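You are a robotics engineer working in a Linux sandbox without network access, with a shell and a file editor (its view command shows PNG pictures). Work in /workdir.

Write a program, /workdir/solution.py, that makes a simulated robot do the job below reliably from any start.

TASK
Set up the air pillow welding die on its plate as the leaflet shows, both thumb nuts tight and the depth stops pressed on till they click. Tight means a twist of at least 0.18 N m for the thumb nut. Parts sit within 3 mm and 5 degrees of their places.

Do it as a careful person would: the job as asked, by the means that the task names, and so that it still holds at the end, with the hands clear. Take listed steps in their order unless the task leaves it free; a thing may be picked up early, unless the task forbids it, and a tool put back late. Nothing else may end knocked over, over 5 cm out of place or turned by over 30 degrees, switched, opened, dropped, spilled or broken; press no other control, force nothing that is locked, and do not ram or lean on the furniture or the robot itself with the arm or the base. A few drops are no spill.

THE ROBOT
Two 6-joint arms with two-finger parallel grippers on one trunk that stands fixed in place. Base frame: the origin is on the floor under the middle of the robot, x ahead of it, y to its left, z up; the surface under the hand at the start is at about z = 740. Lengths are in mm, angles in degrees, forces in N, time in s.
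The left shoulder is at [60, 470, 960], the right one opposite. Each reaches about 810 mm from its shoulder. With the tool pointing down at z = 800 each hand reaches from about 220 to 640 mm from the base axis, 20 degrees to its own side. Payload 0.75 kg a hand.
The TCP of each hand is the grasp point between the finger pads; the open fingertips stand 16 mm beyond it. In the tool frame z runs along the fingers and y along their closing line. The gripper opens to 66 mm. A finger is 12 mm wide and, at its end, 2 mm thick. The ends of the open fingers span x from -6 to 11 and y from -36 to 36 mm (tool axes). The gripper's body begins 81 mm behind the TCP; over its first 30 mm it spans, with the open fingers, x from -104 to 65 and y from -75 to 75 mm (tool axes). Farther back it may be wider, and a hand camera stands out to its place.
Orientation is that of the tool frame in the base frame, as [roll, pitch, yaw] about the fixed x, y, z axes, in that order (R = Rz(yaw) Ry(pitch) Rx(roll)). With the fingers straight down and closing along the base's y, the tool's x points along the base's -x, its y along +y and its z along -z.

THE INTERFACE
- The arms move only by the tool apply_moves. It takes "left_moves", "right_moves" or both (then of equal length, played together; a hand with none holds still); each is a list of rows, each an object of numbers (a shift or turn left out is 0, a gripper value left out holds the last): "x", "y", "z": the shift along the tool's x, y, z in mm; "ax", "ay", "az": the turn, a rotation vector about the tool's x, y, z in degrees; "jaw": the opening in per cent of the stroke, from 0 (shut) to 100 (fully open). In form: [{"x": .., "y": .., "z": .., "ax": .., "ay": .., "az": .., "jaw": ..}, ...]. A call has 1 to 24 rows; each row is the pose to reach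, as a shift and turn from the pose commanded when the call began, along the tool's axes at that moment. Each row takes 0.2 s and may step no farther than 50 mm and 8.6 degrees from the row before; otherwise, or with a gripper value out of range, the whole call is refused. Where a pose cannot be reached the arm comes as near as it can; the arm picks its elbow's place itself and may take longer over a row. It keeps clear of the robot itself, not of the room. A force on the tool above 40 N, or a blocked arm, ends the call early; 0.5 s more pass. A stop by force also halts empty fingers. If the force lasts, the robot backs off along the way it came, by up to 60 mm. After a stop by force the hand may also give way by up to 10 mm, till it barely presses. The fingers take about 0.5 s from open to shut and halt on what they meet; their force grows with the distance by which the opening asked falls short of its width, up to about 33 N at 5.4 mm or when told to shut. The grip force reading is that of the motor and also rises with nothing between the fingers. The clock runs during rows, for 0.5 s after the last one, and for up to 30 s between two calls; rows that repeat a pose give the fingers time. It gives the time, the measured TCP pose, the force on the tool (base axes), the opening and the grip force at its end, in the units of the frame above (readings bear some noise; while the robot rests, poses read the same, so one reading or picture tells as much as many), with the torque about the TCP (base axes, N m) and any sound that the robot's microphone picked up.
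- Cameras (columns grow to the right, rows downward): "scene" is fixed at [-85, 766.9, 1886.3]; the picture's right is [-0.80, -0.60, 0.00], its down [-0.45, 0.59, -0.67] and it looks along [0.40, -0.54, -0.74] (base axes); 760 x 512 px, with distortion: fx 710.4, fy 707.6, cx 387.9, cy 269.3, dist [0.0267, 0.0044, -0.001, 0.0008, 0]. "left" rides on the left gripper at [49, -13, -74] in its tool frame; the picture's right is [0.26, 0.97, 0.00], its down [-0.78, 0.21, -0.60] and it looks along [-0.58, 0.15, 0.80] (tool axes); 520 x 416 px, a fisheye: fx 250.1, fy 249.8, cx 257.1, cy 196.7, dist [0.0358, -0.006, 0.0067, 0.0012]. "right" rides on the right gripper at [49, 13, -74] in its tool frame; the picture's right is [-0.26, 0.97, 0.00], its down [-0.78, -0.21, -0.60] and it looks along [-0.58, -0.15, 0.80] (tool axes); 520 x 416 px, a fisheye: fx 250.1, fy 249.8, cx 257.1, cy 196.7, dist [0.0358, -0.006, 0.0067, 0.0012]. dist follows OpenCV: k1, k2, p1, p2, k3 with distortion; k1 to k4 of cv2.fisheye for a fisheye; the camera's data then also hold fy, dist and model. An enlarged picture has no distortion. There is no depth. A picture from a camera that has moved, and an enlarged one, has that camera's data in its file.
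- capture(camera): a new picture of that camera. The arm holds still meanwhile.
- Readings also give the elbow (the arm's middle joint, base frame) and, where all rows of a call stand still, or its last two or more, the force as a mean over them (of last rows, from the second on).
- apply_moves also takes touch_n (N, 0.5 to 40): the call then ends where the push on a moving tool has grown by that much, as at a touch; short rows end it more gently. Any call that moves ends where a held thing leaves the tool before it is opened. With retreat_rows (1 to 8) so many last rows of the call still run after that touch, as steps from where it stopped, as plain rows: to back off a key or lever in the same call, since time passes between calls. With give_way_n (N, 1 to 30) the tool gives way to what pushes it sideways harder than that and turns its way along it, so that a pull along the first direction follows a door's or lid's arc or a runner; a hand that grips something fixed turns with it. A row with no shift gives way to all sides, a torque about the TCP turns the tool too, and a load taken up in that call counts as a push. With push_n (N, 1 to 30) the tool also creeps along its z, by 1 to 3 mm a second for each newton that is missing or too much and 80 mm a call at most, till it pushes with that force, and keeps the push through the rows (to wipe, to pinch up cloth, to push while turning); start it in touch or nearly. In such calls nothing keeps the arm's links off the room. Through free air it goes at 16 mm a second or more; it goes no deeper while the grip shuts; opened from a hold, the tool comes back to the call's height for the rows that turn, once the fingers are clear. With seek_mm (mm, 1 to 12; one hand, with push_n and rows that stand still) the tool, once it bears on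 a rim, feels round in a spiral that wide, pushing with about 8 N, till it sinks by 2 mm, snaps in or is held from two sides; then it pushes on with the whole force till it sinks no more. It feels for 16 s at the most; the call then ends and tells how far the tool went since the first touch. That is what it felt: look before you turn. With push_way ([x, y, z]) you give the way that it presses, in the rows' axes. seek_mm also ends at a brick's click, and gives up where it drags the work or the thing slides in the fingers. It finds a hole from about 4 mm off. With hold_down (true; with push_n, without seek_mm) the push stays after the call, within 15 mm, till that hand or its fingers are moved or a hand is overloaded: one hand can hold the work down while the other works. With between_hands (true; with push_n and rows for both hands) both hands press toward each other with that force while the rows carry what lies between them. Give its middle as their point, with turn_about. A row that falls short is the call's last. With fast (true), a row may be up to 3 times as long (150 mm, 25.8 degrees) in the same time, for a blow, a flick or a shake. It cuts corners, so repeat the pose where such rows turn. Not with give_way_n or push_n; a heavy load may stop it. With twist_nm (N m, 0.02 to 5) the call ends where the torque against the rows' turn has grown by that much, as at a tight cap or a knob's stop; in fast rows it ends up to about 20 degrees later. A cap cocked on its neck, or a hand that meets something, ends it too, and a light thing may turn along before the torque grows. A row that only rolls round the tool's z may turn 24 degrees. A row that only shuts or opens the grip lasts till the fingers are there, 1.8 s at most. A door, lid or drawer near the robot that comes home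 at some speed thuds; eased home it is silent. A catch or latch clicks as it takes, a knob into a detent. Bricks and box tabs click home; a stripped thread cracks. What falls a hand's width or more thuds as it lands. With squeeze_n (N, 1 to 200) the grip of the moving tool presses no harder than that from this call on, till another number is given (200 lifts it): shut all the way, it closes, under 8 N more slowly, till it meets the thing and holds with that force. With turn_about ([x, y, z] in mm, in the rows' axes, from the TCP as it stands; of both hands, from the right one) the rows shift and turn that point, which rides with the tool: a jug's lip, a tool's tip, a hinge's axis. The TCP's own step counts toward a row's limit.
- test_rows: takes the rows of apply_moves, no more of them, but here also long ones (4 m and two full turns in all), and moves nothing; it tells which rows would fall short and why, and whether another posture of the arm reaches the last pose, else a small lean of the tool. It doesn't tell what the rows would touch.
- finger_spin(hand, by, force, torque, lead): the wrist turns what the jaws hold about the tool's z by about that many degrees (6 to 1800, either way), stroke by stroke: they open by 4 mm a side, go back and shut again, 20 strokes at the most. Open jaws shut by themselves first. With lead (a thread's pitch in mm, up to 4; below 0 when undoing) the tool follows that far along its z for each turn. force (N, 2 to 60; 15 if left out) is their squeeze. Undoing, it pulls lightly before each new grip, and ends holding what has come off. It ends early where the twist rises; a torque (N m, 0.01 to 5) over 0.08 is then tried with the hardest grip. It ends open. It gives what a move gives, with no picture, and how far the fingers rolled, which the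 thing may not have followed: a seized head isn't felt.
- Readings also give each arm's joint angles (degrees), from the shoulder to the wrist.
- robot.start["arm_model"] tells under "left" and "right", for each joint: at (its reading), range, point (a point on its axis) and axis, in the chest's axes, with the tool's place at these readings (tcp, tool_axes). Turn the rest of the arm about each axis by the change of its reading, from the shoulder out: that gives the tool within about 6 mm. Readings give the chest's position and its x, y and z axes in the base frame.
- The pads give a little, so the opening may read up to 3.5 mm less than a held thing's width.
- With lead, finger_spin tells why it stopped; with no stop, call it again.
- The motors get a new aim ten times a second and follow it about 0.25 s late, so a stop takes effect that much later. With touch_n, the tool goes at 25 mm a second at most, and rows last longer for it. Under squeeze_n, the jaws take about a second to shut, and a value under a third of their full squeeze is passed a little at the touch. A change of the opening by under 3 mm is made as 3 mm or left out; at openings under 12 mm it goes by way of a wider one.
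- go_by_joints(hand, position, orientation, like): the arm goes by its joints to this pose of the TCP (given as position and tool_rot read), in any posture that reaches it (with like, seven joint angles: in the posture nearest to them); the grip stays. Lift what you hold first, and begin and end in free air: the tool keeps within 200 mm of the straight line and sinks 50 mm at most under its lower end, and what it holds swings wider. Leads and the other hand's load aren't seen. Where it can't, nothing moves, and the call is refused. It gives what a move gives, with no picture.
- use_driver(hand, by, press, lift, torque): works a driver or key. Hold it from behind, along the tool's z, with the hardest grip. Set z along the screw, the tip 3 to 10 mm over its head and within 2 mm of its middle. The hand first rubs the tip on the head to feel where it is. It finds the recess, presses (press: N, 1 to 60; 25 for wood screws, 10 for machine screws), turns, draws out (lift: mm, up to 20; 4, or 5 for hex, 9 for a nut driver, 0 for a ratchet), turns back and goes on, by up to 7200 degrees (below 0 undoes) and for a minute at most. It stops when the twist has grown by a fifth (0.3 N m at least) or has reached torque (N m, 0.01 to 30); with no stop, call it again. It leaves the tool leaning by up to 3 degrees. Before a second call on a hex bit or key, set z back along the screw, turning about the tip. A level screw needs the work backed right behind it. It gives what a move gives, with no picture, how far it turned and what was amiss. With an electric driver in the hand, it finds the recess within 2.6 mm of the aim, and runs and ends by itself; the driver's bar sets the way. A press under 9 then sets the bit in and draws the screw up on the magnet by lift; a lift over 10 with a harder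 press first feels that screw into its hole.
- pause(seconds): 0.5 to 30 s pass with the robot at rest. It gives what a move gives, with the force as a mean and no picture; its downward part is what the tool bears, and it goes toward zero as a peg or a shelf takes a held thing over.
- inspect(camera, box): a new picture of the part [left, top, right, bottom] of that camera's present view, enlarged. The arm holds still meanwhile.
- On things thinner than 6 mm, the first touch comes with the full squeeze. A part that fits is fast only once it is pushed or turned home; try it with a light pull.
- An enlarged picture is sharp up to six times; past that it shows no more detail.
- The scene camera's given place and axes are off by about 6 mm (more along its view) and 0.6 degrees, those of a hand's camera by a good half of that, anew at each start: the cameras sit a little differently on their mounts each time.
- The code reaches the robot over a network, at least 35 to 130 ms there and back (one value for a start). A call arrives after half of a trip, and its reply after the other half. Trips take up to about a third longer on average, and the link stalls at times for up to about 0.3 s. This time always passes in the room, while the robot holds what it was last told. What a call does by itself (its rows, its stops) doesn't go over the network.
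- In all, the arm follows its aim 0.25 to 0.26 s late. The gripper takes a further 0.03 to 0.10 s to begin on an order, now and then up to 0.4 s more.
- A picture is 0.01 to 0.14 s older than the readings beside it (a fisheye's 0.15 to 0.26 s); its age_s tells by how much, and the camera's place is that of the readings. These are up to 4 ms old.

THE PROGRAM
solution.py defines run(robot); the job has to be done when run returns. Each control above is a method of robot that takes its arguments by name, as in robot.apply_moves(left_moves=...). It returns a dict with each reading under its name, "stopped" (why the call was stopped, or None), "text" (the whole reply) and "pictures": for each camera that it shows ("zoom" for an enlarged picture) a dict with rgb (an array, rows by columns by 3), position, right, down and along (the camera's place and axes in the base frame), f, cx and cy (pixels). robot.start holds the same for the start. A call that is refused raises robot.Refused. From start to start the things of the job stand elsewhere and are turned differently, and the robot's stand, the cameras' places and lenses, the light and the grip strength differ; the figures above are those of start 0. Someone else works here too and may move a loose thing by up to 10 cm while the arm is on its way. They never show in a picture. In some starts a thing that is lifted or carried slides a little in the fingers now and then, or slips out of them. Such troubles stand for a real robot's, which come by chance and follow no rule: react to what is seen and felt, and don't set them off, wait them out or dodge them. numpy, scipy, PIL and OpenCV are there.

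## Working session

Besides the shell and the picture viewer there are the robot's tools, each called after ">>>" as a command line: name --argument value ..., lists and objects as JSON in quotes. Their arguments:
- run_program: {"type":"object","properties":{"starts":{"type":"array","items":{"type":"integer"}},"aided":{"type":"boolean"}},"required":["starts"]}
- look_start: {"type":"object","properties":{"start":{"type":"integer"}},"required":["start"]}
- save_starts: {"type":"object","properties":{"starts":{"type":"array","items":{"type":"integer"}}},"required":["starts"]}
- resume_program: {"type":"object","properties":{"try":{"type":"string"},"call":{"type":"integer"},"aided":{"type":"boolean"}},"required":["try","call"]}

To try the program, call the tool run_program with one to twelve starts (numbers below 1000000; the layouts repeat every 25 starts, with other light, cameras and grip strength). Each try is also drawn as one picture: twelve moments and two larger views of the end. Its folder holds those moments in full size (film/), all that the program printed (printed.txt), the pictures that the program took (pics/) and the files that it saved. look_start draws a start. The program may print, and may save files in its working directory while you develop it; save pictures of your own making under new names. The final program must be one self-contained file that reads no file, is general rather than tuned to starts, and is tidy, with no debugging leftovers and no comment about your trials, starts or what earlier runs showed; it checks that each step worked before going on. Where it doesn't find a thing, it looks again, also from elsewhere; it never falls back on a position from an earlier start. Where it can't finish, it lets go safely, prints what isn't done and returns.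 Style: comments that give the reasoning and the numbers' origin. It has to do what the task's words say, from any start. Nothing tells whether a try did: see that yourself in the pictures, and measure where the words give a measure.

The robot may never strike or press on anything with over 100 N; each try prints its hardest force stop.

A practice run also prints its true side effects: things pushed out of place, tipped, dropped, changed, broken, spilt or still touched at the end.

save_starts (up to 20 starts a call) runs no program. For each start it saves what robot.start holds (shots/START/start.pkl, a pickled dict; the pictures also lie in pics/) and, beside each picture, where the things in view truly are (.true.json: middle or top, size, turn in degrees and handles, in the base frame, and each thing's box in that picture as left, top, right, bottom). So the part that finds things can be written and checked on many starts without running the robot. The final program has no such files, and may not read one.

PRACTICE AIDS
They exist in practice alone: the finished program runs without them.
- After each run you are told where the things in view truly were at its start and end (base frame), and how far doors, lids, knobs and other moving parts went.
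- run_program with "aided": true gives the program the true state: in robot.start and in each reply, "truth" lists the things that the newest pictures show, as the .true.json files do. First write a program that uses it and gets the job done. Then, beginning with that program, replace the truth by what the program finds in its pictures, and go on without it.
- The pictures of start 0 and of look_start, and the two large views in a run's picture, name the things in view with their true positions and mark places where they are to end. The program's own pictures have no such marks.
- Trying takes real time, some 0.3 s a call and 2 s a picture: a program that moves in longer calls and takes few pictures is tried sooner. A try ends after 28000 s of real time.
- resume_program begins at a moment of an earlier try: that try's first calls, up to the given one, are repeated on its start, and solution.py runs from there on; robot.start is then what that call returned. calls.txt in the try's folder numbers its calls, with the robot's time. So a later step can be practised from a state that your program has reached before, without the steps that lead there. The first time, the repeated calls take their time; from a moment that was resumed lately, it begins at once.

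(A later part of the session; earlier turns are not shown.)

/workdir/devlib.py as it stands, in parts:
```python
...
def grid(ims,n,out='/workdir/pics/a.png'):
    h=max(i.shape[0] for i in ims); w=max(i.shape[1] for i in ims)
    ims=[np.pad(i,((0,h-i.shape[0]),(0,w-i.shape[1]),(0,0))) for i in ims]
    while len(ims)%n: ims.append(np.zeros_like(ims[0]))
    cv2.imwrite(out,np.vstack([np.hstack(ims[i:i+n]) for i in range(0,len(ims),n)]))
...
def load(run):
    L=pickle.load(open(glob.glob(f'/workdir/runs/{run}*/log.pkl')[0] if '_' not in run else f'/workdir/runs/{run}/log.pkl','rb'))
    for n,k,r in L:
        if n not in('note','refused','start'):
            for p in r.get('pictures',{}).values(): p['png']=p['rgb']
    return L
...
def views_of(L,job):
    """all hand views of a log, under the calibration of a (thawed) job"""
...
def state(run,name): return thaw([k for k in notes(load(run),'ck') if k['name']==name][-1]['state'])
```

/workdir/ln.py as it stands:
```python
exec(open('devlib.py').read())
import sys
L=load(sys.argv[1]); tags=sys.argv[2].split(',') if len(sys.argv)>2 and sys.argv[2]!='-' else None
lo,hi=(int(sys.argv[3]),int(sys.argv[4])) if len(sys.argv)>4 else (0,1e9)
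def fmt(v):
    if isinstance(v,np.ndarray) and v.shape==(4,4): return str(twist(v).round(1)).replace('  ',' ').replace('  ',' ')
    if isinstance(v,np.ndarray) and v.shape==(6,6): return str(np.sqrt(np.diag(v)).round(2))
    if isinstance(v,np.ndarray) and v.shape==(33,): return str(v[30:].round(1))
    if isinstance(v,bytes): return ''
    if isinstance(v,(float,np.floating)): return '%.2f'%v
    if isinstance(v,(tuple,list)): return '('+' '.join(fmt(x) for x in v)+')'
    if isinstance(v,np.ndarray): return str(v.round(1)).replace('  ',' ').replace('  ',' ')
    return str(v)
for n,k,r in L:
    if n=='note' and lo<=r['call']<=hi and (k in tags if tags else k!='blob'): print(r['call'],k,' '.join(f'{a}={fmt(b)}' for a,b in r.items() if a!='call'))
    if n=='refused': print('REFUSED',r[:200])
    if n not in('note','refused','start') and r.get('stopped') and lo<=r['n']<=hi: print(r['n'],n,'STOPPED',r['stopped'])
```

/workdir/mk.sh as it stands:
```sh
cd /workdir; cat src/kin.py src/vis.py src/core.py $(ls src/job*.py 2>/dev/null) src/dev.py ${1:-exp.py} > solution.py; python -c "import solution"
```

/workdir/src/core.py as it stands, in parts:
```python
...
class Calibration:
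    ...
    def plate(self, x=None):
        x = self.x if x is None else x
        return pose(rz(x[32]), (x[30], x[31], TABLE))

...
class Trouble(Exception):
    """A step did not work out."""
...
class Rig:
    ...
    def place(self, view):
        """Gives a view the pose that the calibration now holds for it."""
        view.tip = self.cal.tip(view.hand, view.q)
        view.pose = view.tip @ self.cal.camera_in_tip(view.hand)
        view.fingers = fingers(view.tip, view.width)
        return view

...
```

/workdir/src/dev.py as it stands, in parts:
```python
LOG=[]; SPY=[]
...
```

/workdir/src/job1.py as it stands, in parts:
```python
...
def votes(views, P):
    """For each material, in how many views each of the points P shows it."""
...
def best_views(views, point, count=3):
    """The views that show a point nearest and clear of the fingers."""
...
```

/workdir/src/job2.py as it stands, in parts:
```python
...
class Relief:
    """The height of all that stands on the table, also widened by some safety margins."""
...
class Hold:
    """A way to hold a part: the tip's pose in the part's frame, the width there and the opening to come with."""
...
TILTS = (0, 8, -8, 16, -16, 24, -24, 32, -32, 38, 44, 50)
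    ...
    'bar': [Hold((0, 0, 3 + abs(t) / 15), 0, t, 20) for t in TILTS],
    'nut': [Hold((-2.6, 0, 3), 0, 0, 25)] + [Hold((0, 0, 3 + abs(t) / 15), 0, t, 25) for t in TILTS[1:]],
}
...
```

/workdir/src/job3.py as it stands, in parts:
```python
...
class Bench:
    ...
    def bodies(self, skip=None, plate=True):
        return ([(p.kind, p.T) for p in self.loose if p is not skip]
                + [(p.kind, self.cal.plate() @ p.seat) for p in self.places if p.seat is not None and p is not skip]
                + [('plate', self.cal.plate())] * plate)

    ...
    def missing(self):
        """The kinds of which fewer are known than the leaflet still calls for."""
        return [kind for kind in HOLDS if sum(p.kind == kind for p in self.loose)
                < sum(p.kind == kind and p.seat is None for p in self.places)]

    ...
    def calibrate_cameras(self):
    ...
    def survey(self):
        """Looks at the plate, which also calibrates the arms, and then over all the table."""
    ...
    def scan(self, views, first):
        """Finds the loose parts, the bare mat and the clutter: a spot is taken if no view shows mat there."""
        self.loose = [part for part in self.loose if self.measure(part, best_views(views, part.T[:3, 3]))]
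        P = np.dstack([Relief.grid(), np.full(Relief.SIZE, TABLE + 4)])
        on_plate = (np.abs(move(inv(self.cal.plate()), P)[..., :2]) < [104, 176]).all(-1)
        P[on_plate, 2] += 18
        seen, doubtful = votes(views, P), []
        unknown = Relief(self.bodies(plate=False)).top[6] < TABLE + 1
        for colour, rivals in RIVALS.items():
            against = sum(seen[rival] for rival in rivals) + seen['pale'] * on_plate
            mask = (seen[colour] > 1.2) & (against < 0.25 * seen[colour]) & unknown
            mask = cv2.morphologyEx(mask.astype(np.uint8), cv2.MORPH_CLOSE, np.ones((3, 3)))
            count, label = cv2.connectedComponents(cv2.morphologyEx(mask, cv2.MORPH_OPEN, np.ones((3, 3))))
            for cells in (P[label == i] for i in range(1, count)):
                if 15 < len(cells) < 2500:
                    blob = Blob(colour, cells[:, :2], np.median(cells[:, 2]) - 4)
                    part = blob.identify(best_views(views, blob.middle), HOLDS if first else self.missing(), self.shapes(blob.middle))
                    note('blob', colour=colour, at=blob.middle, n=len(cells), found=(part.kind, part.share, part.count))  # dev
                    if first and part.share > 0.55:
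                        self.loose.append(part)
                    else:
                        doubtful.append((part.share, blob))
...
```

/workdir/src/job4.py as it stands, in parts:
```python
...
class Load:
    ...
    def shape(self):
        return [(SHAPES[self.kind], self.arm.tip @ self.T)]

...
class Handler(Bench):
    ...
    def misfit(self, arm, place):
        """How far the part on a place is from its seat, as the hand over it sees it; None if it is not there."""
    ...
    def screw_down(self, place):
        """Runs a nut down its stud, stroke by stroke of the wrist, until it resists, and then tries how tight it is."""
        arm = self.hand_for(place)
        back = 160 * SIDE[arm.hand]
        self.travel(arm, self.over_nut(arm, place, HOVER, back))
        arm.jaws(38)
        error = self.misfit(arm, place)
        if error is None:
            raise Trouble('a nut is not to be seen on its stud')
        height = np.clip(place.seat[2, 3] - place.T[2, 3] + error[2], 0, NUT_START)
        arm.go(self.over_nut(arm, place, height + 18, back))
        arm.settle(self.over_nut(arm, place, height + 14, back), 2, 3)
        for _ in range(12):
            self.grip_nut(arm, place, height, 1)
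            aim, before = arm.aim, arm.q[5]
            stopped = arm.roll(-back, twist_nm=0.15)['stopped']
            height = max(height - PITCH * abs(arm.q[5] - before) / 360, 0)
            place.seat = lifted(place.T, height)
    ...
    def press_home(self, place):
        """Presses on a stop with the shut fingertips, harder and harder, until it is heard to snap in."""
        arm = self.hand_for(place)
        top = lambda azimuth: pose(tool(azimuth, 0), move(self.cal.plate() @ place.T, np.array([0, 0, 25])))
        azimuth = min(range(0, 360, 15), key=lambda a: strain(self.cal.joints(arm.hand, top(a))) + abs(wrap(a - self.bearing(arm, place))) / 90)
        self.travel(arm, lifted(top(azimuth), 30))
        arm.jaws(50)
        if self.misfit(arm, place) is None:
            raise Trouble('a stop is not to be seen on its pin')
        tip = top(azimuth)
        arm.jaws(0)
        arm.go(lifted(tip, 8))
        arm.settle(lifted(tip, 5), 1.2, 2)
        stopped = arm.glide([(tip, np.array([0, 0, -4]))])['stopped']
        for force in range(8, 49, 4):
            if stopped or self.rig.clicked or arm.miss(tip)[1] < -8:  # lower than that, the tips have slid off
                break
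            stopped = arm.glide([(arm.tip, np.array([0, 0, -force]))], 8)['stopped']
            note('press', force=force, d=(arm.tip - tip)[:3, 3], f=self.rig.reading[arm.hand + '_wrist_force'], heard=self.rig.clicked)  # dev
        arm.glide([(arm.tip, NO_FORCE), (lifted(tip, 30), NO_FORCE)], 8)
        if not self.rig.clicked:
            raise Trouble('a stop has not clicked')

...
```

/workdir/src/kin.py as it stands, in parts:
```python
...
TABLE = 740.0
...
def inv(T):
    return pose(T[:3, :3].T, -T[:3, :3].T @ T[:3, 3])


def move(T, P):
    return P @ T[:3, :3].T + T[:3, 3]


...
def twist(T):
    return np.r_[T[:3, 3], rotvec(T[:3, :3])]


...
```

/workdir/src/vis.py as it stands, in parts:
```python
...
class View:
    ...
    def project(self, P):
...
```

```bash
cd /workdir; python - <<'E'
j=open('src/job4.py').read()
j=j.replace("""        if error is None:
            raise Trouble('a nut is not to be seen on its stud')""","""        if error is None:
            place.seat = None
            raise Trouble('a nut is no longer on its stud')""")
j=j.replace("""        if self.misfit(arm, place) is None:
            raise Trouble('a stop is not to be seen on its pin')""","""        if self.misfit(arm, place) is None:
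            place.seat = None
            raise Trouble('a stop is no longer on its pin')""")
open('src/job4.py','w').write(j)
j=open('src/job2.py').read()
j=j.replace("[Hold((-2.6, 0, 3), 0, 0, 25)] + [Hold((0, 0, 3 + abs(t) / 15), 0, t, 25) for t in TILTS[1:]]","[Hold((0, 0, 3 + abs(t) / 15), 0, t, 25) for t in TILTS]")
open('src/job2.py','w').write(j)
E
sh mk.sh
cat > t32.py <<'E'
# replays the first survey of a logged run through the new code (no robot)
exec(open('devlib.py').read())
L=load(sys.argv[1]); 
calls=[(n,k,r) for n,k,r in L if n not in('note','refused','start')]
class R:
    start=L[0][2]; Refused=KeyError; i=0
    def __getattr__(s,n):
        def f(**k):
            while calls[R.i][0]!=n and n=='apply_moves' and False: R.i+=1
            if calls[R.i][0]!=n: 
                return dict(R.last)
            r=dict(calls[R.i][2]); R.i+=1
            if 'pictures' in r: r['pictures']={c:dict(p,rgb=cv2.imdecode(p['png'],1)) for c,p in r['pictures'].items()}
            if 'left_position' in r: R.last=r
            return r
        return f
time.sleep=lambda s:None
j=Job(R()); t=time.time(); j.calibrate_cameras(); j.survey(); print(time.time()-t, j.missing(), twist(j.home))
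for n,k,r in LOG:
    if k in('blob','close'): print(k,r['colour'],r['at'],r.get('n'),r['found'])
E
python t32.py 029_start3
```

```text
14.600569725036621 [] [551.81  -0.96 740.     0.     0.    -0.09]
blob brass [360.58 251.76 740.  ] 296 ('corner', 0.9351851851851852, 101)
blob brass [ 395.1 -346.7  740. ] 300 ('corner', 0.8317757009345794, 89)
blob brass [ 450.8  -238.25  740.  ] 437 ('short', 0.9242424242424242, 122)
blob brass [516.2  224.65 740.  ] 915 ('long', 0.9415807560137457, 274)
blob brass [556.96 294.88 740.  ] 940 ('long', 0.9576547231270358, 294)
blob brass [460.  16. 758.] 93 ('short', 0.6845637583892618, 102)
blob brass [460.  62. 758.] 21 ('button', 0.22666666666666666, 17)
blob brass [ 518. -407.  740.] 312 ('corner', 0.912621359223301, 94)
blob brass [519.62 346.55 740.  ] 299 ('corner', 0.8333333333333334, 80)
blob brass [ 601.92 -221.19  740.  ] 441 ('short', 0.9941176470588236, 169)
blob brass [598.4 371.2 740. ] 51 ('button', 0.9833333333333333, 59)
blob brass [623.39 421.85 740.  ] 200 ('ring', 0.9626168224299065, 103)
blob brass [ 654. -339.  740.] 63 ('button', 0.9166666666666666, 55)
blob brass [750.15 255.77 740.  ] 75 ('button', 1.0, 58)
blob brass [ 760.08 -204.07  740.  ] 286 ('short', 0.1694915254237288, 20)
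blob brass [ 764. -140.  740.] 19 (None, 0.0, 0)
blob brass [ 790. -102.  740.] 22 (None, 0.0, 0)
blob brass [801.29 -46.82 740.  ] 323 ('short', 0.1935483870967742, 18)
blob brass [873.73 416.63 740.  ] 108 ('corner', 0.25, 17)
blob blue [ 427.02 -281.8   740.  ] 686 ('bar', 0.923469387755102, 181)
blob blue [ 530.18 -329.87  740.  ] 687 ('bar', 0.7647058823529411, 156)
blob red [ 675. -275.  740.] 151 ('nut', 0.9016393442622951, 55)
blob red [743. 308. 740.] 164 ('nut', 1.0, 62)
blob pale [ 658. -114.  740.] 75 (None, 0.0, 0)
blob pale [658.  17. 740.] 276 (None, 0.0, 0)
blob pale [670. 340. 740.] 82 ('stop', 0.9777777777777777, 44)
blob pale [ 714. -393.  740.] 95 ('stop', 0.7551020408163265, 37)
blob pale [ 891.49 -426.32  740.  ] 1256 (None, 0.0, 0)
blob pale [858. -81. 740.] 24 (None, 0.0, 0)
blob pale [878. -79. 740.] 24 (None, 0.0, 0)
blob pale [907. 420. 740.] 868 (None, 0.0, 0)
```

```bash
cd /workdir; cat > t33.py <<'E'
exec(open('devlib.py').read())
ims=[]
for run in ('029_start3','029_start5'):
    L=load(run); b=state(run,'survey'); V=[v for v in views_of(L,b) if v.n<70 and v.model=='fisheye']
    G=np.stack(np.meshgrid(np.arange(110,-110,-.5),np.arange(190,-190,-.5),indexing='ij'),-1); P=move(b.cal.plate(),np.dstack([G,np.full(G.shape[:2],18.)]))
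    v=best_views(V,move(b.cal.plate(),np.array([-92,20,18.])),1)[0]
    ims.append(v.at(v.project(P))[:,:,::-1].astype(np.uint8))
    s=votes(V,P); m=(s['brass']>1.2)&(s['pale']<s['brass']); print(G[m].min(0),G[m].max(0))
grid(ims,2)
E
python t33.py
```

```text
[-109.5 -189.5] [ 82. 190.]
[-109.5 -173. ] [-86.5  85. ]
```

View /workdir/pics/a.png

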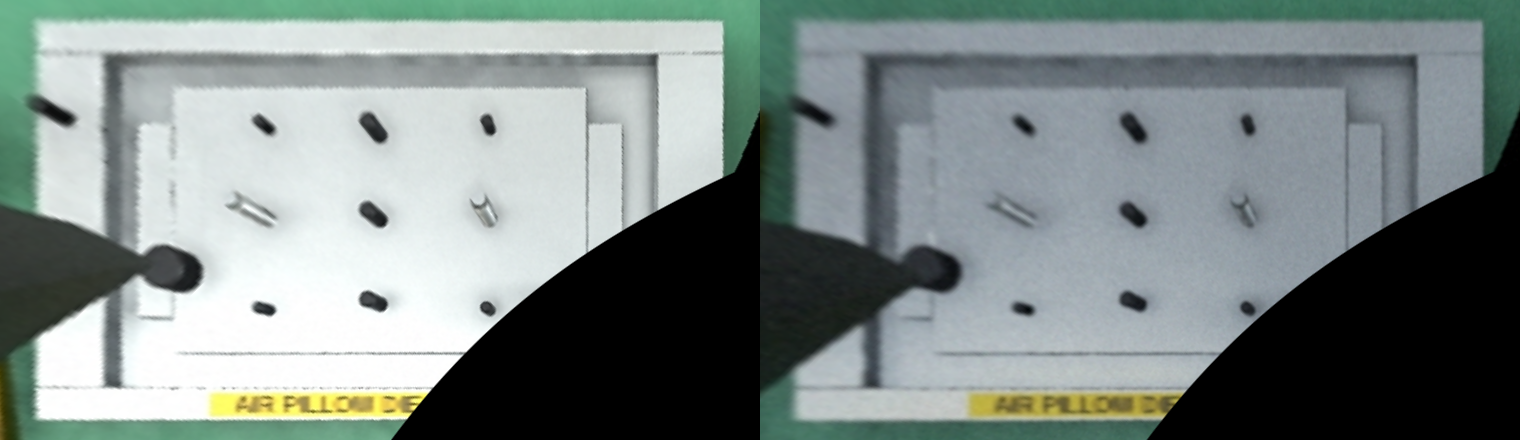

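```bash
cd /workdir; python - <<'E'
j=open('src/job3.py').read()
j=j.replace("""        on_plate = (np.abs(move(inv(self.cal.plate()), P)[..., :2]) < [104, 176]).all(-1)
        P[on_plate, 2] += 18
        seen, doubtful = votes(views, P), []
        unknown = Relief(self.bodies(plate=False)).top[6] < TABLE + 1
""","""        x, y, _ = np.moveaxis(move(inv(self.cal.plate()), P), -1, 0)
        on_plate = (abs(x) < 104) & (abs(y) < 176)
        P[on_plate, 2] += 18
        seen, doubtful = votes(views, P), []
        label = on_plate & (x < -78) & (abs(y) < 95)  # the yellow label on the plate's rim looks like brass
        unknown = (Relief(self.bodies(plate=False)).top[6] < TABLE + 1) & ~label
""").replace("count, label = cv2.connectedComponents","count, number = cv2.connectedComponents").replace("P[label == i]","P[number == i]")
open('src/job3.py','w').write(j)
E
sh mk.sh; python t32.py 029_start5 | grep -v "None, 0.0" | cut -c1-90 | head -8
```

```text
14.057353258132935 [] [556.21  -0.49 740.     0.     0.     0.04]
blob brass [ 392.94 -184.3   740.  ] 432 ('short', 0.9388888888888889, 169)
blob brass [385.4 330.2 740. ] 301 ('corner', 0.9611650485436893, 99)
blob brass [522.73 230.99 740.  ] 896 ('long', 0.9658119658119658, 226)
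blob brass [550.97 294.78 740.  ] 909 ('long', 0.9264214046822743, 277)
blob brass [ 478.8 -408.4  740. ] 310 ('corner', 0.8979591836734694, 88)
blob brass [493. 424. 740.] 46 ('button', 1.0, 56)
blob brass [ 563.68 -225.92  740.  ] 433 ('short', 0.9367088607594937, 148)
```

>>> run_program --starts '[0,1,2,3,4,5,6,7,8,9,10,11]'

```text
start 0: the program ran to its end; ended at 1121 s after 1023 calls; force stops 0; side effects: none; picture: runs/031_start0/film.png
truly, at the start (base frame, mm): die plate middle [555.0, 0.0, 759.0], turned -90.0 degrees; corner rule middle [470.0, 357.0, 757.0], turned -83.0 degrees; corner rule middle [578.0, 342.0, 757.0], turned -13.0 degrees; corner rule middle [389.0, -290.0, 757.0], turned -99.0 degrees; corner rule middle [526.0, -422.0, 757.0], turned 62.0 degrees; long rule middle [526.0, 221.0, 757.0], turned -5.0 degrees; short rule middle [466.0, -229.0, 757.0], turned -1.0 degrees; clamp bar middle [513.0, -283.0, 745.0], turned -97.0 degrees; long rule middle [569.0, 277.0, 757.0], turned -4.0 degrees; short rule middle [639.0, -233.0, 757.0], turned 1.0 degrees; clamp bar middle [527.0, -368.0, 745.0], turned -86.0 degrees; valve ring middle [663.0, 440.0, 753.0], turned -81.0 degrees; quilting button middle [394.0, 428.0, 753.0], turned -82.0 degrees; quilting button middle [745.0, 223.0, 753.0], turned -77.0 degrees; quilting button middle [656.0, -323.0, 753.0], turned -120.0 degrees; thumb nut middle [741.0, 272.0, 747.0], turned -87.0 degrees
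truly, at the end (base frame, mm): die plate middle [359.0, 2.0, 759.0], turned -89.0 degrees; corner rule middle [424.0, 124.0, 767.0], turned 1.0 degrees; corner rule middle [291.0, 122.0, 767.0], turned 91.0 degrees; corner rule middle [295.0, -121.0, 767.0], turned -179.0 degrees; corner rule middle [428.0, -118.0, 767.0], turned -89.0 degrees; long rule middle [434.0, 3.0, 767.0], turned 91.0 degrees; short rule middle [360.0, -129.0, 767.0], turned 1.0 degrees; clamp bar middle [513.0, -283.0, 745.0], turned -97.0 degrees; long rule middle [284.0, 0.0, 767.0], turned -89.0 degrees; short rule middle [356.0, 132.0, 767.0], turned -179.0 degrees; clamp bar middle [527.0, -368.0, 745.0], turned -86.0 degrees; valve ring middle [331.0, 100.0, 771.0], turned 14.0 degrees; quilting button middle [359.0, 2.0, 771.0], turned -127.0 degrees; quilting button middle [745.0, 223.0, 753.0], turned -77.0 degrees; quilting button middle [401.0, 2.0, 771.0], turned -130.0 degrees; thumb nut middle [741.0, 272.0, 747.0], turned -87.0 degrees
Trouble: no button can be brought to its place.
Trouble: no button can be brought to its place.
Trouble: no button can be brought to its place.
Trouble: no button can be brought to its place.
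Trouble: no button can be brought to its place.
Trouble: no button can be brought to its place.
Giving up: 6 tries have failed.
Not done: button, bar, bar, nut, nut, stop, stop

start 1: the program ran to its end; ended at 1080 s after 927 calls; force stops 0; side effects: none; picture: runs/031_start1/film.png
truly, at the start (base frame, mm): die plate middle [555.0, 0.0, 759.0], turned -90.0 degrees; corner rule middle [383.0, 369.0, 757.0], turned -58.0 degrees; corner rule middle [537.0, 356.0, 757.0], turned 14.0 degrees; corner rule middle [446.0, -384.0, 757.0], turned -87.0 degrees; corner rule middle [543.0, -428.0, 757.0], turned 66.0 degrees; long rule middle [571.0, 236.0, 757.0], turned -3.0 degrees; short rule middle [424.0, -213.0, 757.0], turned 1.0 degrees; clamp bar middle [450.0, -274.0, 745.0], turned -69.0 degrees; long rule middle [503.0, 298.0, 757.0], turned -1.0 degrees; short rule middle [612.0, -227.0, 757.0], turned 6.0 degrees; clamp bar middle [525.0, -335.0, 745.0], turned -90.0 degrees; valve ring middle [557.0, 446.0, 753.0], turned -114.0 degrees; quilting button middle [474.0, 426.0, 753.0], turned -88.0 degrees; quilting button middle [695.0, 145.0, 753.0], turned -86.0 degrees; quilting button middle [618.0, -289.0, 753.0], turned -123.0 degrees; thumb nut middle [682.0, 340.0, 747.0], turned -123.0 degrees
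truly, at the end (base frame, mm): die plate middle [362.0, -3.0, 759.0], turned -90.0 degrees; corner rule middle [296.0, 119.0, 767.0], turned 90.0 degrees; corner rule middle [429.0, 118.0, 767.0], turned 0.0 degrees; corner rule middle [296.0, -124.0, 767.0], turned 180.0 degrees; corner rule middle [428.0, -124.0, 767.0], turned -90.0 degrees; long rule middle [287.0, -1.0, 767.0], turned -90.0 degrees; short rule middle [422.0, -195.0, 746.0], turned 3.0 degrees; clamp bar middle [450.0, -274.0, 745.0], turned -69.0 degrees; long rule middle [437.0, -2.0, 767.0], turned 90.0 degrees; short rule middle [362.0, 128.0, 767.0], turned 0.0 degrees; clamp bar middle [525.0, -335.0, 745.0], turned -90.0 degrees; valve ring middle [557.0, 446.0, 753.0], turned -114.0 degrees; quilting button middle [474.0, 426.0, 753.0], turned -88.0 degrees; quilting button middle [695.0, 145.0, 753.0], turned -86.0 degrees; quilting button middle [618.0, -289.0, 753.0], turned -123.0 degrees; thumb nut middle [682.0, 340.0, 747.0], turned -123.0 degrees
Trouble: a short has slipped out of the fingers.
Trouble: a short has slipped out of the fingers.
Trouble: no short can be brought to its place.
Trouble: no short can be brought to its place.
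Trouble: no short can be brought to its place.
Trouble: no short can be brought to its place.
Trouble: no short can be brought to its place.
Giving up: 6 tries have failed.
Not done: short, ring, button, button, button, bar, bar, nut, nut, stop, stop

start 2: the program ran to its end; ended at 1028 s after 922 calls; force stops 0; side effects: none; picture: runs/031_start2/film.png
truly, at the start (base frame, mm): die plate middle [555.0, 0.0, 759.0], turned -90.0 degrees; corner rule middle [359.0, 232.0, 757.0], turned -67.0 degrees; corner rule middle [577.0, 340.0, 757.0], turned -6.0 degrees; corner rule middle [358.0, -326.0, 757.0], turned -57.0 degrees; corner rule middle [587.0, -414.0, 757.0], turned 59.0 degrees; long rule middle [564.0, 225.0, 757.0], turned 1.0 degrees; short rule middle [450.0, -223.0, 757.0], turned 20.0 degrees; clamp bar middle [596.0, -224.0, 745.0], turned -86.0 degrees; long rule middle [565.0, 292.0, 757.0], turned 2.0 degrees; short rule middle [729.0, -171.0, 757.0], turned -12.0 degrees; clamp bar middle [532.0, -276.0, 745.0], turned -90.0 degrees; valve ring middle [539.0, 429.0, 753.0], turned -98.0 degrees; quilting button middle [450.0, 414.0, 753.0], turned -99.0 degrees; quilting button middle [705.0, 244.0, 753.0], turned -83.0 degrees; quilting button middle [635.0, -311.0, 753.0], turned -58.0 degrees; thumb nut middle [699.0, 315.0, 747.0], turned -95.0 degrees
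truly, at the end (base frame, mm): die plate middle [359.0, -3.0, 759.0], turned -90.0 degrees; corner rule middle [293.0, 118.0, 767.0], turned 90.0 degrees; corner rule middle [426.0, 118.0, 767.0], turned 0.0 degrees; corner rule middle [293.0, -124.0, 767.0], turned 180.0 degrees; corner rule middle [426.0, -124.0, 767.0], turned -90.0 degrees; long rule middle [284.0, -2.0, 767.0], turned -90.0 degrees; short rule middle [359.0, 127.0, 767.0], turned 180.0 degrees; clamp bar middle [596.0, -224.0, 745.0], turned -86.0 degrees; long rule middle [434.0, -3.0, 767.0], turned 90.0 degrees; short rule middle [729.0, -171.0, 757.0], turned -12.0 degrees; clamp bar middle [532.0, -276.0, 745.0], turned -90.0 degrees; valve ring middle [539.0, 429.0, 753.0], turned -98.0 degrees; quilting button middle [450.0, 414.0, 753.0], turned -99.0 degrees; quilting button middle [705.0, 244.0, 753.0], turned -83.0 degrees; quilting button middle [635.0, -311.0, 753.0], turned -58.0 degrees; thumb nut middle [699.0, 315.0, 747.0], turned -95.0 degrees
Trouble: a corner is not where it was.
Trouble: no short can be brought to its place.
Trouble: no short can be brought to its place.
Trouble: no short can be brought to its place.
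Trouble: no short can be brought to its place.
Trouble: no short can be brought to its place.
Trouble: no short can be brought to its place.
Giving up: 6 tries have failed.
Not done: short, ring, button, button, button, bar, bar, nut, nut, stop, stop

start 3: the program ran to its end; ended at 1585 s after 1391 calls; force stops 1, the hardest at 40 N; side effects: none; picture: runs/031_start3/film.png
truly, at the start (base frame, mm): die plate middle [555.0, 0.0, 759.0], turned -90.0 degrees; corner rule middle [364.0, 253.0, 757.0], turned -61.0 degrees; corner rule middle [523.0, 348.0, 757.0], turned -21.0 degrees; corner rule middle [399.0, -345.0, 757.0], turned -111.0 degrees; corner rule middle [522.0, -405.0, 757.0], turned 96.0 degrees; long rule middle [518.0, 225.0, 757.0], turned 8.0 degrees; short rule middle [454.0, -236.0, 757.0], turned -5.0 degrees; clamp bar middle [430.0, -280.0, 745.0], turned -89.0 degrees; long rule middle [559.0, 295.0, 757.0], turned -2.0 degrees; short rule middle [604.0, -219.0, 757.0], turned -3.0 degrees; clamp bar middle [533.0, -328.0, 745.0], turned -99.0 degrees; valve ring middle [622.0, 420.0, 753.0], turned -80.0 degrees; quilting button middle [598.0, 371.0, 753.0], turned -60.0 degrees; quilting button middle [745.0, 258.0, 753.0], turned -77.0 degrees; quilting button middle [656.0, -336.0, 753.0], turned -90.0 degrees; thumb nut middle [742.0, 310.0, 747.0], turned -64.0 degrees
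truly, at the end (base frame, mm): die plate middle [364.0, 1.0, 759.0], turned -90.0 degrees; corner rule middle [297.0, 121.0, 767.0], turned 90.0 degrees; corner rule middle [430.0, 123.0, 767.0], turned 0.0 degrees; corner rule middle [298.0, -121.0, 767.0], turned -180.0 degrees; corner rule middle [431.0, -120.0, 767.0], turned -89.0 degrees; long rule middle [289.0, 1.0, 767.0], turned -90.0 degrees; short rule middle [364.0, -129.0, 767.0], turned 0.0 degrees; clamp bar middle [365.0, -54.0, 763.0], turned -89.0 degrees; long rule middle [439.0, 2.0, 767.0], turned 90.0 degrees; short rule middle [364.0, 131.0, 767.0], turned 0.0 degrees; clamp bar middle [363.0, 56.0, 763.0], turned 90.0 degrees; valve ring middle [337.0, 100.0, 771.0], turned 114.0 degrees; quilting button middle [364.0, 1.0, 771.0], turned 145.0 degrees; quilting button middle [322.0, 1.0, 771.0], turned 114.0 degrees; quilting button middle [406.0, 1.0, 771.0], turned -48.0 degrees; thumb nut middle [364.0, -54.0, 775.0], turned 166.0 degrees
Trouble: a stop is no longer on its pin.
Trouble: an arm was stopped on its way.
Trouble: an arm was stopped on its way.
Trouble: an arm was stopped on its way.
Trouble: an arm was stopped on its way.
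Trouble: an arm was stopped on its way.
Giving up: 6 tries have failed.
Not done: stop, stop

start 4: the program ran to its end; ended at 947 s after 892 calls; force stops 0; side effects: none; picture: runs/031_start4/film.png
truly, at the start (base frame, mm): die plate middle [555.0, 0.0, 759.0], turned -90.0 degrees; corner rule middle [389.0, 305.0, 757.0], turned -84.0 degrees; corner rule middle [481.0, 351.0, 757.0], turned 10.0 degrees; corner rule middle [464.0, -430.0, 757.0], turned -77.0 degrees; corner rule middle [522.0, -428.0, 757.0], turned 102.0 degrees; long rule middle [556.0, 219.0, 757.0], turned -1.0 degrees; short rule middle [370.0, -106.0, 757.0], turned -19.0 degrees; clamp bar middle [460.0, -255.0, 745.0], turned -80.0 degrees; long rule middle [566.0, 280.0, 757.0], turned 15.0 degrees; short rule middle [724.0, -210.0, 757.0], turned -7.0 degrees; clamp bar middle [492.0, -351.0, 745.0], turned -79.0 degrees; valve ring middle [595.0, 453.0, 753.0], turned -88.0 degrees; quilting button middle [431.0, 426.0, 753.0], turned -100.0 degrees; quilting button middle [705.0, 156.0, 753.0], turned -62.0 degrees; quilting button middle [648.0, -231.0, 753.0], turned -93.0 degrees; thumb nut middle [731.0, 287.0, 747.0], turned -91.0 degrees
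truly, at the end (base frame, mm): die plate middle [356.0, -7.0, 759.0], turned -91.0 degrees; corner rule middle [424.0, 114.0, 767.0], turned -1.0 degrees; corner rule middle [292.0, 116.0, 767.0], turned 89.0 degrees; corner rule middle [288.0, -127.0, 767.0], turned 179.0 degrees; corner rule middle [420.0, -129.0, 767.0], turned -91.0 degrees; long rule middle [281.0, -4.0, 767.0], turned -91.0 degrees; short rule middle [357.0, 124.0, 767.0], turned -1.0 degrees; clamp bar middle [460.0, -255.0, 745.0], turned -80.0 degrees; long rule middle [431.0, -6.0, 767.0], turned -91.0 degrees; short rule middle [724.0, -210.0, 757.0], turned -7.0 degrees; clamp bar middle [492.0, -351.0, 745.0], turned -79.0 degrees; valve ring middle [595.0, 453.0, 753.0], turned -88.0 degrees; quilting button middle [431.0, 426.0, 753.0], turned -100.0 degrees; quilting button middle [705.0, 156.0, 753.0], turned -62.0 degrees; quilting button middle [648.0, -231.0, 753.0], turned -93.0 degrees; thumb nut middle [731.0, 287.0, 747.0], turned -91.0 degrees
Trouble: no short can be brought to its place.
Trouble: no short can be brought to its place.
Trouble: no short can be brought to its place.
Trouble: no short can be brought to its place.
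Trouble: no short can be brought to its place.
Trouble: no short can be brought to its place.
Giving up: 6 tries have failed.
Not done: short, ring, button, button, button, bar, bar, nut, nut, stop, stop

start 5: the program ran to its end; ended at 858 s after 786 calls; force stops 0; side effects: none; picture: runs/031_start5/film.png
truly, at the start (base frame, mm): die plate middle [555.0, 0.0, 759.0], turned -90.0 degrees; corner rule middle [384.0, 330.0, 757.0], turned -66.0 degrees; corner rule middle [549.0, 350.0, 757.0], turned 15.0 degrees; corner rule middle [478.0, -406.0, 757.0], turned -116.0 degrees; corner rule middle [579.0, -409.0, 757.0], turned 106.0 degrees; long rule middle [520.0, 232.0, 757.0], turned -7.0 degrees; short rule middle [391.0, -184.0, 757.0], turned 16.0 degrees; clamp bar middle [465.0, -288.0, 745.0], turned -90.0 degrees; long rule middle [548.0, 295.0, 757.0], turned 2.0 degrees; short rule middle [562.0, -225.0, 757.0], turned 10.0 degrees; clamp bar middle [510.0, -355.0, 745.0], turned -93.0 degrees; valve ring middle [568.0, 432.0, 753.0], turned -80.0 degrees; quilting button middle [491.0, 424.0, 753.0], turned -117.0 degrees; quilting button middle [707.0, 153.0, 753.0], turned -94.0 degrees; quilting button middle [641.0, -225.0, 753.0], turned -71.0 degrees; thumb nut middle [738.0, 325.0, 747.0], turned -111.0 degrees
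truly, at the end (base frame, mm): die plate middle [359.0, 1.0, 759.0], turned -89.0 degrees; corner rule middle [423.0, 123.0, 767.0], turned 1.0 degrees; corner rule middle [291.0, 121.0, 767.0], turned 91.0 degrees; corner rule middle [426.0, -120.0, 767.0], turned -89.0 degrees; corner rule middle [294.0, -122.0, 767.0], turned -179.0 degrees; long rule middle [433.0, 2.0, 767.0], turned 91.0 degrees; short rule middle [398.0, -221.0, 757.0], turned 0.0 degrees; clamp bar middle [465.0, -288.0, 745.0], turned -90.0 degrees; long rule middle [545.0, 328.0, 746.0], turned 3.0 degrees; short rule middle [562.0, -225.0, 757.0], turned 10.0 degrees; clamp bar middle [510.0, -355.0, 745.0], turned -93.0 degrees; valve ring middle [568.0, 432.0, 753.0], turned -80.0 degrees; quilting button middle [491.0, 424.0, 753.0], turned -117.0 degrees; quilting button middle [707.0, 153.0, 753.0], turned -94.0 degrees; quilting button middle [641.0, -225.0, 753.0], turned -71.0 degrees; thumb nut middle [738.0, 325.0, 747.0], turned -111.0 degrees
Trouble: a long has slipped out of the fingers.
Trouble: no long can be brought to its place.
Trouble: no long can be brought to its place.
Trouble: no long can be brought to its place.
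Trouble: no long can be brought to its place.
Trouble: no long can be brought to its place.
Giving up: 6 tries have failed.
Not done: long, short, short, ring, button, button, button, bar, bar, nut, nut, stop, stop

start 6: the program ran to its end; ended at 1859 s after 1637 calls; force stops 0; side effects: none; picture: runs/031_start6/film.png
truly, at the start (base frame, mm): die plate middle [555.0, 0.0, 759.0], turned -90.0 degrees; corner rule middle [410.0, 362.0, 757.0], turned -96.0 degrees; corner rule middle [506.0, 350.0, 757.0], turned -11.0 degrees; corner rule middle [594.0, -447.0, 757.0], turned -90.0 degrees; corner rule middle [451.0, -429.0, 757.0], turned 58.0 degrees; long rule middle [502.0, 234.0, 757.0], turned -8.0 degrees; short rule middle [509.0, -213.0, 757.0], turned -4.0 degrees; clamp bar middle [460.0, -283.0, 745.0], turned -80.0 degrees; long rule middle [554.0, 294.0, 757.0], turned 5.0 degrees; short rule middle [641.0, -232.0, 757.0], turned 2.0 degrees; clamp bar middle [435.0, -345.0, 745.0], turned -81.0 degrees; valve ring middle [579.0, 350.0, 753.0], turned -113.0 degrees; quilting button middle [348.0, 329.0, 753.0], turned -123.0 degrees; quilting button middle [631.0, 227.0, 753.0], turned -88.0 degrees; quilting button middle [557.0, -351.0, 753.0], turned -126.0 degrees; thumb nut middle [688.0, 169.0, 747.0], turned -84.0 degrees
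truly, at the end (base frame, mm): die plate middle [356.0, 2.0, 759.0], turned -89.0 degrees; corner rule middle [421.0, 124.0, 767.0], turned 1.0 degrees; corner rule middle [288.0, 123.0, 767.0], turned 91.0 degrees; corner rule middle [291.0, -120.0, 767.0], turned -179.0 degrees; corner rule middle [424.0, -118.0, 767.0], turned -89.0 degrees; long rule middle [431.0, 3.0, 767.0], turned 91.0 degrees; short rule middle [356.0, -128.0, 767.0], turned 0.0 degrees; clamp bar middle [356.0, 58.0, 763.0], turned -89.0 degrees; long rule middle [281.0, 3.0, 767.0], turned -89.0 degrees; short rule middle [354.0, 133.0, 767.0], turned 1.0 degrees; clamp bar middle [356.0, -53.0, 763.0], turned -90.0 degrees; valve ring middle [329.0, 101.0, 771.0], turned 126.0 degrees; quilting button middle [356.0, 3.0, 771.0], turned 169.0 degrees; quilting button middle [314.0, 2.0, 771.0], turned 71.0 degrees; quilting button middle [398.0, 2.0, 771.0], turned -30.0 degrees; thumb nut middle [356.0, 57.0, 775.0], turned 133.0 degrees
Trouble: a button does not go in.
Trouble: a stop is no longer on its pin.
Trouble: an arm was stopped on its way.
Trouble: an arm was stopped on its way.
Trouble: an arm was stopped on its way.
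Trouble: an arm was stopped on its way.
Trouble: an arm was stopped on its way.
Giving up: 6 tries have failed.
Not done: stop, stop

start 7: the program ran to its end; ended at 2316 s after 2022 calls; force stops 23, the hardest at 49 N; side effects: none; picture: runs/031_start7/film.png
truly, at the start (base frame, mm): die plate middle [555.0, 0.0, 759.0], turned -90.0 degrees; corner rule middle [430.0, 360.0, 757.0], turned -71.0 degrees; corner rule middle [514.0, 365.0, 757.0], turned -3.0 degrees; corner rule middle [383.0, -406.0, 757.0], turned -109.0 degrees; corner rule middle [644.0, -427.0, 757.0], turned 111.0 degrees; long rule middle [500.0, 242.0, 757.0], turned -5.0 degrees; short rule middle [398.0, -228.0, 757.0], turned -23.0 degrees; clamp bar middle [505.0, -281.0, 745.0], turned -92.0 degrees; long rule middle [573.0, 302.0, 757.0], turned 3.0 degrees; short rule middle [604.0, -206.0, 757.0], turned 7.0 degrees; clamp bar middle [448.0, -345.0, 745.0], turned -88.0 degrees; valve ring middle [626.0, 427.0, 753.0], turned -122.0 degrees; quilting button middle [346.0, 277.0, 753.0], turned -76.0 degrees; quilting button middle [647.0, 224.0, 753.0], turned -128.0 degrees; quilting button middle [657.0, -336.0, 753.0], turned -68.0 degrees; thumb nut middle [728.0, 279.0, 747.0], turned -64.0 degrees
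truly, at the end (base frame, mm): die plate middle [359.0, 1.0, 759.0], turned -90.0 degrees; corner rule middle [424.0, 122.0, 767.0], turned 0.0 degrees; corner rule middle [292.0, 122.0, 767.0], turned 90.0 degrees; corner rule middle [293.0, -121.0, 767.0], turned -180.0 degrees; corner rule middle [425.0, -120.0, 767.0], turned -90.0 degrees; long rule middle [433.0, 1.0, 767.0], turned 90.0 degrees; short rule middle [357.0, 131.0, 767.0], turned -180.0 degrees; clamp bar middle [358.0, -55.0, 763.0], turned -90.0 degrees; long rule middle [283.0, 1.0, 767.0], turned -90.0 degrees; short rule middle [358.0, -130.0, 767.0], turned 0.0 degrees; clamp bar middle [358.0, 56.0, 763.0], turned 90.0 degrees; valve ring middle [332.0, 100.0, 771.0], turned 68.0 degrees; quilting button middle [359.0, 1.0, 771.0], turned -94.0 degrees; quilting button middle [317.0, 1.0, 771.0], turned 61.0 degrees; quilting button middle [401.0, 1.0, 771.0], turned -4.0 degrees; thumb nut middle [359.0, -54.0, 775.0], turned -49.0 degrees
Trouble: a stop is no longer on its pin.
Trouble: a stop lies askew in the fingers.
Trouble: a stop does not go in.
Trouble: a stop does not go in.
Trouble: an arm was stopped on its way.
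Trouble: a stop does not go in.
Giving up: 6 tries have failed.
Not done: stop, stop

start 8: the program ran to its end; ended at 1616 s after 1395 calls; force stops 0; side effects: none; picture: runs/031_start8/film.png
truly, at the start (base frame, mm): die plate middle [555.0, 0.0, 759.0], turned -90.0 degrees; corner rule middle [422.0, 366.0, 757.0], turned -111.0 degrees; corner rule middle [510.0, 342.0, 757.0], turned 2.0 degrees; corner rule middle [416.0, -407.0, 757.0], turned -119.0 degrees; corner rule middle [594.0, -441.0, 757.0], turned 59.0 degrees; long rule middle [554.0, 225.0, 757.0], turned 6.0 degrees; short rule middle [402.0, -224.0, 757.0], turned -22.0 degrees; clamp bar middle [491.0, -297.0, 745.0], turned -89.0 degrees; long rule middle [488.0, 285.0, 757.0], turned -1.0 degrees; short rule middle [666.0, -216.0, 757.0], turned 26.0 degrees; clamp bar middle [531.0, -364.0, 745.0], turned -92.0 degrees; valve ring middle [580.0, 389.0, 753.0], turned -82.0 degrees; quilting button middle [546.0, 433.0, 753.0], turned -71.0 degrees; quilting button middle [726.0, 226.0, 753.0], turned -109.0 degrees; quilting button middle [629.0, -315.0, 753.0], turned -85.0 degrees; thumb nut middle [729.0, 300.0, 747.0], turned -108.0 degrees
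truly, at the end (base frame, mm): die plate middle [361.0, 2.0, 759.0], turned -90.0 degrees; corner rule middle [427.0, 123.0, 767.0], turned 0.0 degrees; corner rule middle [294.0, 123.0, 767.0], turned 90.0 degrees; corner rule middle [427.0, -120.0, 767.0], turned -90.0 degrees; corner rule middle [294.0, -120.0, 767.0], turned -180.0 degrees; long rule middle [285.0, 2.0, 767.0], turned -90.0 degrees; short rule middle [359.0, -128.0, 767.0], turned 0.0 degrees; clamp bar middle [360.0, -54.0, 763.0], turned -90.0 degrees; long rule middle [435.0, 1.0, 767.0], turned 90.0 degrees; short rule middle [360.0, 132.0, 767.0], turned 0.0 degrees; clamp bar middle [360.0, 57.0, 763.0], turned 90.0 degrees; valve ring middle [334.0, 101.0, 771.0], turned -90.0 degrees; quilting button middle [361.0, 1.0, 771.0], turned -128.0 degrees; quilting button middle [318.0, 2.0, 771.0], turned 164.0 degrees; quilting button middle [403.0, 1.0, 771.0], turned -79.0 degrees; thumb nut middle [361.0, -53.0, 775.0], turned 122.0 degrees
Trouble: a stop is no longer on its pin.
Trouble: an arm was stopped on its way.
Trouble: an arm was stopped on its way.
Trouble: an arm was stopped on its way.
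Trouble: an arm was stopped on its way.
Trouble: an arm was stopped on its way.
Giving up: 6 tries have failed.
Not done: stop, stop

start 9: the program ran to its end; ended at 1638 s after 1427 calls; force stops 0; side effects: none; picture: runs/031_start9/film.png
truly, at the start (base frame, mm): die plate middle [555.0, 0.0, 759.0], turned -90.0 degrees; corner rule middle [419.0, 366.0, 757.0], turned -110.0 degrees; corner rule middle [564.0, 333.0, 757.0], turned 1.0 degrees; corner rule middle [388.0, -270.0, 757.0], turned -112.0 degrees; corner rule middle [530.0, -443.0, 757.0], turned 112.0 degrees; long rule middle [473.0, 223.0, 757.0], turned -13.0 degrees; short rule middle [443.0, -210.0, 757.0], turned -6.0 degrees; clamp bar middle [506.0, -296.0, 745.0], turned -89.0 degrees; long rule middle [552.0, 280.0, 757.0], turned 0.0 degrees; short rule middle [666.0, -244.0, 757.0], turned 7.0 degrees; clamp bar middle [499.0, -370.0, 745.0], turned -107.0 degrees; valve ring middle [554.0, 438.0, 753.0], turned -88.0 degrees; quilting button middle [469.0, 324.0, 753.0], turned -84.0 degrees; quilting button middle [698.0, 217.0, 753.0], turned -123.0 degrees; quilting button middle [546.0, -222.0, 753.0], turned -90.0 degrees; thumb nut middle [629.0, 331.0, 747.0], turned -120.0 degrees
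truly, at the end (base frame, mm): die plate middle [364.0, 2.0, 759.0], turned -89.0 degrees; corner rule middle [428.0, 124.0, 767.0], turned 1.0 degrees; corner rule middle [296.0, 122.0, 767.0], turned 91.0 degrees; corner rule middle [431.0, -119.0, 767.0], turned -89.0 degrees; corner rule middle [299.0, -120.0, 767.0], turned -179.0 degrees; long rule middle [438.0, 3.0, 767.0], turned 91.0 degrees; short rule middle [362.0, 132.0, 767.0], turned -179.0 degrees; clamp bar middle [362.0, 57.0, 763.0], turned -89.0 degrees; long rule middle [288.0, 2.0, 767.0], turned -89.0 degrees; short rule middle [364.0, -128.0, 767.0], turned 1.0 degrees; clamp bar middle [364.0, -53.0, 763.0], turned 91.0 degrees; valve ring middle [337.0, 101.0, 771.0], turned 126.0 degrees; quilting button middle [406.0, 2.0, 771.0], turned 0.0 degrees; quilting button middle [322.0, 1.0, 771.0], turned 81.0 degrees; quilting button middle [364.0, 2.0, 771.0], turned 7.0 degrees; thumb nut middle [363.0, 57.0, 775.0], turned 37.0 degrees
Trouble: a stop is no longer on its pin.
Trouble: an arm was stopped on its way.
Trouble: an arm was stopped on its way.
Trouble: an arm was stopped on its way.
Trouble: an arm was stopped on its way.
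Trouble: an arm was stopped on its way.
Giving up: 6 tries have failed.
Not done: stop, stop

start 10: the program ran to its end; ended at 1093 s after 999 calls; force stops 0; side effects: none; picture: runs/031_start10/film.png
truly, at the start (base frame, mm): die plate middle [555.0, 0.0, 759.0], turned -90.0 degrees; corner rule middle [453.0, 346.0, 757.0], turned -106.0 degrees; corner rule middle [543.0, 356.0, 757.0], turned -15.0 degrees; corner rule middle [366.0, -298.0, 757.0], turned -72.0 degrees; corner rule middle [583.0, -409.0, 757.0], turned 82.0 degrees; long rule middle [468.0, 252.0, 757.0], turned 0.0 degrees; short rule middle [410.0, -200.0, 757.0], turned -1.0 degrees; clamp bar middle [542.0, -274.0, 745.0], turned -88.0 degrees; long rule middle [535.0, 291.0, 757.0], turned -4.0 degrees; short rule middle [568.0, -211.0, 757.0], turned -12.0 degrees; clamp bar middle [538.0, -314.0, 745.0], turned -90.0 degrees; valve ring middle [542.0, 429.0, 753.0], turned -62.0 degrees; quilting button middle [391.0, 303.0, 753.0], turned -76.0 degrees; quilting button middle [725.0, 216.0, 753.0], turned -89.0 degrees; quilting button middle [758.0, -252.0, 753.0], turned -96.0 degrees; thumb nut middle [704.0, 275.0, 747.0], turned -80.0 degrees
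truly, at the end (base frame, mm): die plate middle [358.0, -4.0, 759.0], turned -90.0 degrees; corner rule middle [424.0, 118.0, 767.0], turned 0.0 degrees; corner rule middle [291.0, 117.0, 767.0], turned 90.0 degrees; corner rule middle [293.0, -126.0, 767.0], turned -180.0 degrees; corner rule middle [425.0, -125.0, 767.0], turned -90.0 degrees; long rule middle [283.0, -3.0, 767.0], turned -90.0 degrees; short rule middle [358.0, -134.0, 767.0], turned 0.0 degrees; clamp bar middle [542.0, -274.0, 745.0], turned -88.0 degrees; long rule middle [433.0, -2.0, 767.0], turned 90.0 degrees; short rule middle [356.0, 126.0, 767.0], turned 0.0 degrees; clamp bar middle [538.0, -314.0, 745.0], turned -90.0 degrees; valve ring middle [331.0, 95.0, 771.0], turned -112.0 degrees; quilting button middle [358.0, -4.0, 771.0], turned 40.0 degrees; quilting button middle [400.0, -4.0, 771.0], turned -82.0 degrees; quilting button middle [758.0, -252.0, 753.0], turned -96.0 degrees; thumb nut middle [704.0, 275.0, 747.0], turned -80.0 degrees
Trouble: no button can be brought to its place.
Trouble: no button can be brought to its place.
Trouble: no button can be brought to its place.
Trouble: no button can be brought to its place.
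Trouble: no button can be brought to its place.
Trouble: no button can be brought to its place.
Giving up: 6 tries have failed.
Not done: button, bar, bar, nut, nut, stop, stop

start 11: the program ran to its end; ended at 1069 s after 1000 calls; force stops 0; side effects: none; picture: runs/031_start11/film.png
truly, at the start (base frame, mm): die plate middle [555.0, 0.0, 759.0], turned -90.0 degrees; corner rule middle [485.0, 366.0, 757.0], turned -74.0 degrees; corner rule middle [557.0, 344.0, 757.0], turned -3.0 degrees; corner rule middle [398.0, -353.0, 757.0], turned -100.0 degrees; corner rule middle [498.0, -429.0, 757.0], turned 102.0 degrees; long rule middle [557.0, 218.0, 757.0], turned -1.0 degrees; short rule middle [504.0, -207.0, 757.0], turned 0.0 degrees; clamp bar middle [448.0, -261.0, 745.0], turned -81.0 degrees; long rule middle [503.0, 296.0, 757.0], turned 2.0 degrees; short rule middle [664.0, -235.0, 757.0], turned 15.0 degrees; clamp bar middle [512.0, -335.0, 745.0], turned -86.0 degrees; valve ring middle [565.0, 413.0, 753.0], turned -74.0 degrees; quilting button middle [382.0, 389.0, 753.0], turned -68.0 degrees; quilting button middle [748.0, 224.0, 753.0], turned -109.0 degrees; quilting button middle [634.0, -303.0, 753.0], turned -115.0 degrees; thumb nut middle [765.0, 302.0, 747.0], turned -92.0 degrees
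truly, at the end (base frame, mm): die plate middle [352.0, 1.0, 759.0], turned -90.0 degrees; corner rule middle [285.0, 122.0, 767.0], turned 90.0 degrees; corner rule middle [418.0, 122.0, 767.0], turned 0.0 degrees; corner rule middle [286.0, -120.0, 767.0], turned -180.0 degrees; corner rule middle [418.0, -120.0, 767.0], turned -90.0 degrees; long rule middle [277.0, 2.0, 767.0], turned -90.0 degrees; short rule middle [351.0, -129.0, 767.0], turned 0.0 degrees; clamp bar middle [448.0, -261.0, 745.0], turned -81.0 degrees; long rule middle [427.0, 1.0, 767.0], turned 90.0 degrees; short rule middle [351.0, 131.0, 767.0], turned 0.0 degrees; clamp bar middle [512.0, -335.0, 745.0], turned -86.0 degrees; valve ring middle [326.0, 100.0, 771.0], turned 3.0 degrees; quilting button middle [352.0, 1.0, 771.0], turned 99.0 degrees; quilting button middle [748.0, 224.0, 753.0], turned -109.0 degrees; quilting button middle [394.0, 1.0, 771.0], turned -116.0 degrees; thumb nut middle [765.0, 302.0, 747.0], turned -92.0 degrees
Trouble: no button can be brought to its place.
Trouble: no button can be brought to its place.
Trouble: no button can be brought to its place.
Trouble: no button can be brought to its place.
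Trouble: no button can be brought to its place.
Trouble: no button can be brought to its place.
Giving up: 6 tries have failed.
Not done: button, bar, bar, nut, nut, stop, stop
```

```bash
cd /workdir; python ln.py 031_start8 - 1335 1400 | cut -c1-220; python ln.py 031_start3 trouble | cut -c1-220 | tail -12
```

```text
REFUSED it found no way there; nothing moved
REFUSED it found no way there; nothing moved
REFUSED it found no way there; nothing moved
REFUSED it found no way there; nothing moved
REFUSED it found no way there; nothing moved
REFUSED it found no way there; nothing moved
1356 plate share=0.99 count=253 x=[360.9   1.5   0.5]
1358 plate share=0.99 count=229 x=[361.    1.5   0.5]
1360 plate share=1.00 count=251 x=[361.1   1.5   0.5]
1383 spot kind=stop T0=[ 748.4 -373.7 739.6 -0.  0. -178. ] T=[ 748.6 -374.1 739.5 -0.  0. -177.6] share=1.00 count=47
REFUSED it found no way there; nothing moved
1387 go_by_joints STOPPED stopped (left hand): the arm was blocked (hand on the robot's body); the commanded pose is now the measured one
1387 trouble text=an arm was stopped on its way
REFUSED it found no way there; nothing moved
1183 go_by_joints STOPPED stopped (left hand): the arm was blocked (hand on the robot's body); the commanded pose is now the measured one
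1183 trouble text=an arm was stopped on its way
REFUSED it found no way there; nothing moved
1249 go_by_joints STOPPED stopped (left hand): the arm was blocked (hand on the robot's body); the commanded pose is now the measured one
1249 trouble text=an arm was stopped on its way
REFUSED it found no way there; nothing moved
1315 go_by_joints STOPPED stopped (left hand): the arm was blocked (hand on the robot's body); the commanded pose is now the measured one
1315 trouble text=an arm was stopped on its way
REFUSED it found no way there; nothing moved
1381 go_by_joints STOPPED stopped (left hand): the arm was blocked (hand on the robot's body); the commanded pose is now the measured one
1381 trouble text=an arm was stopped on its way
```

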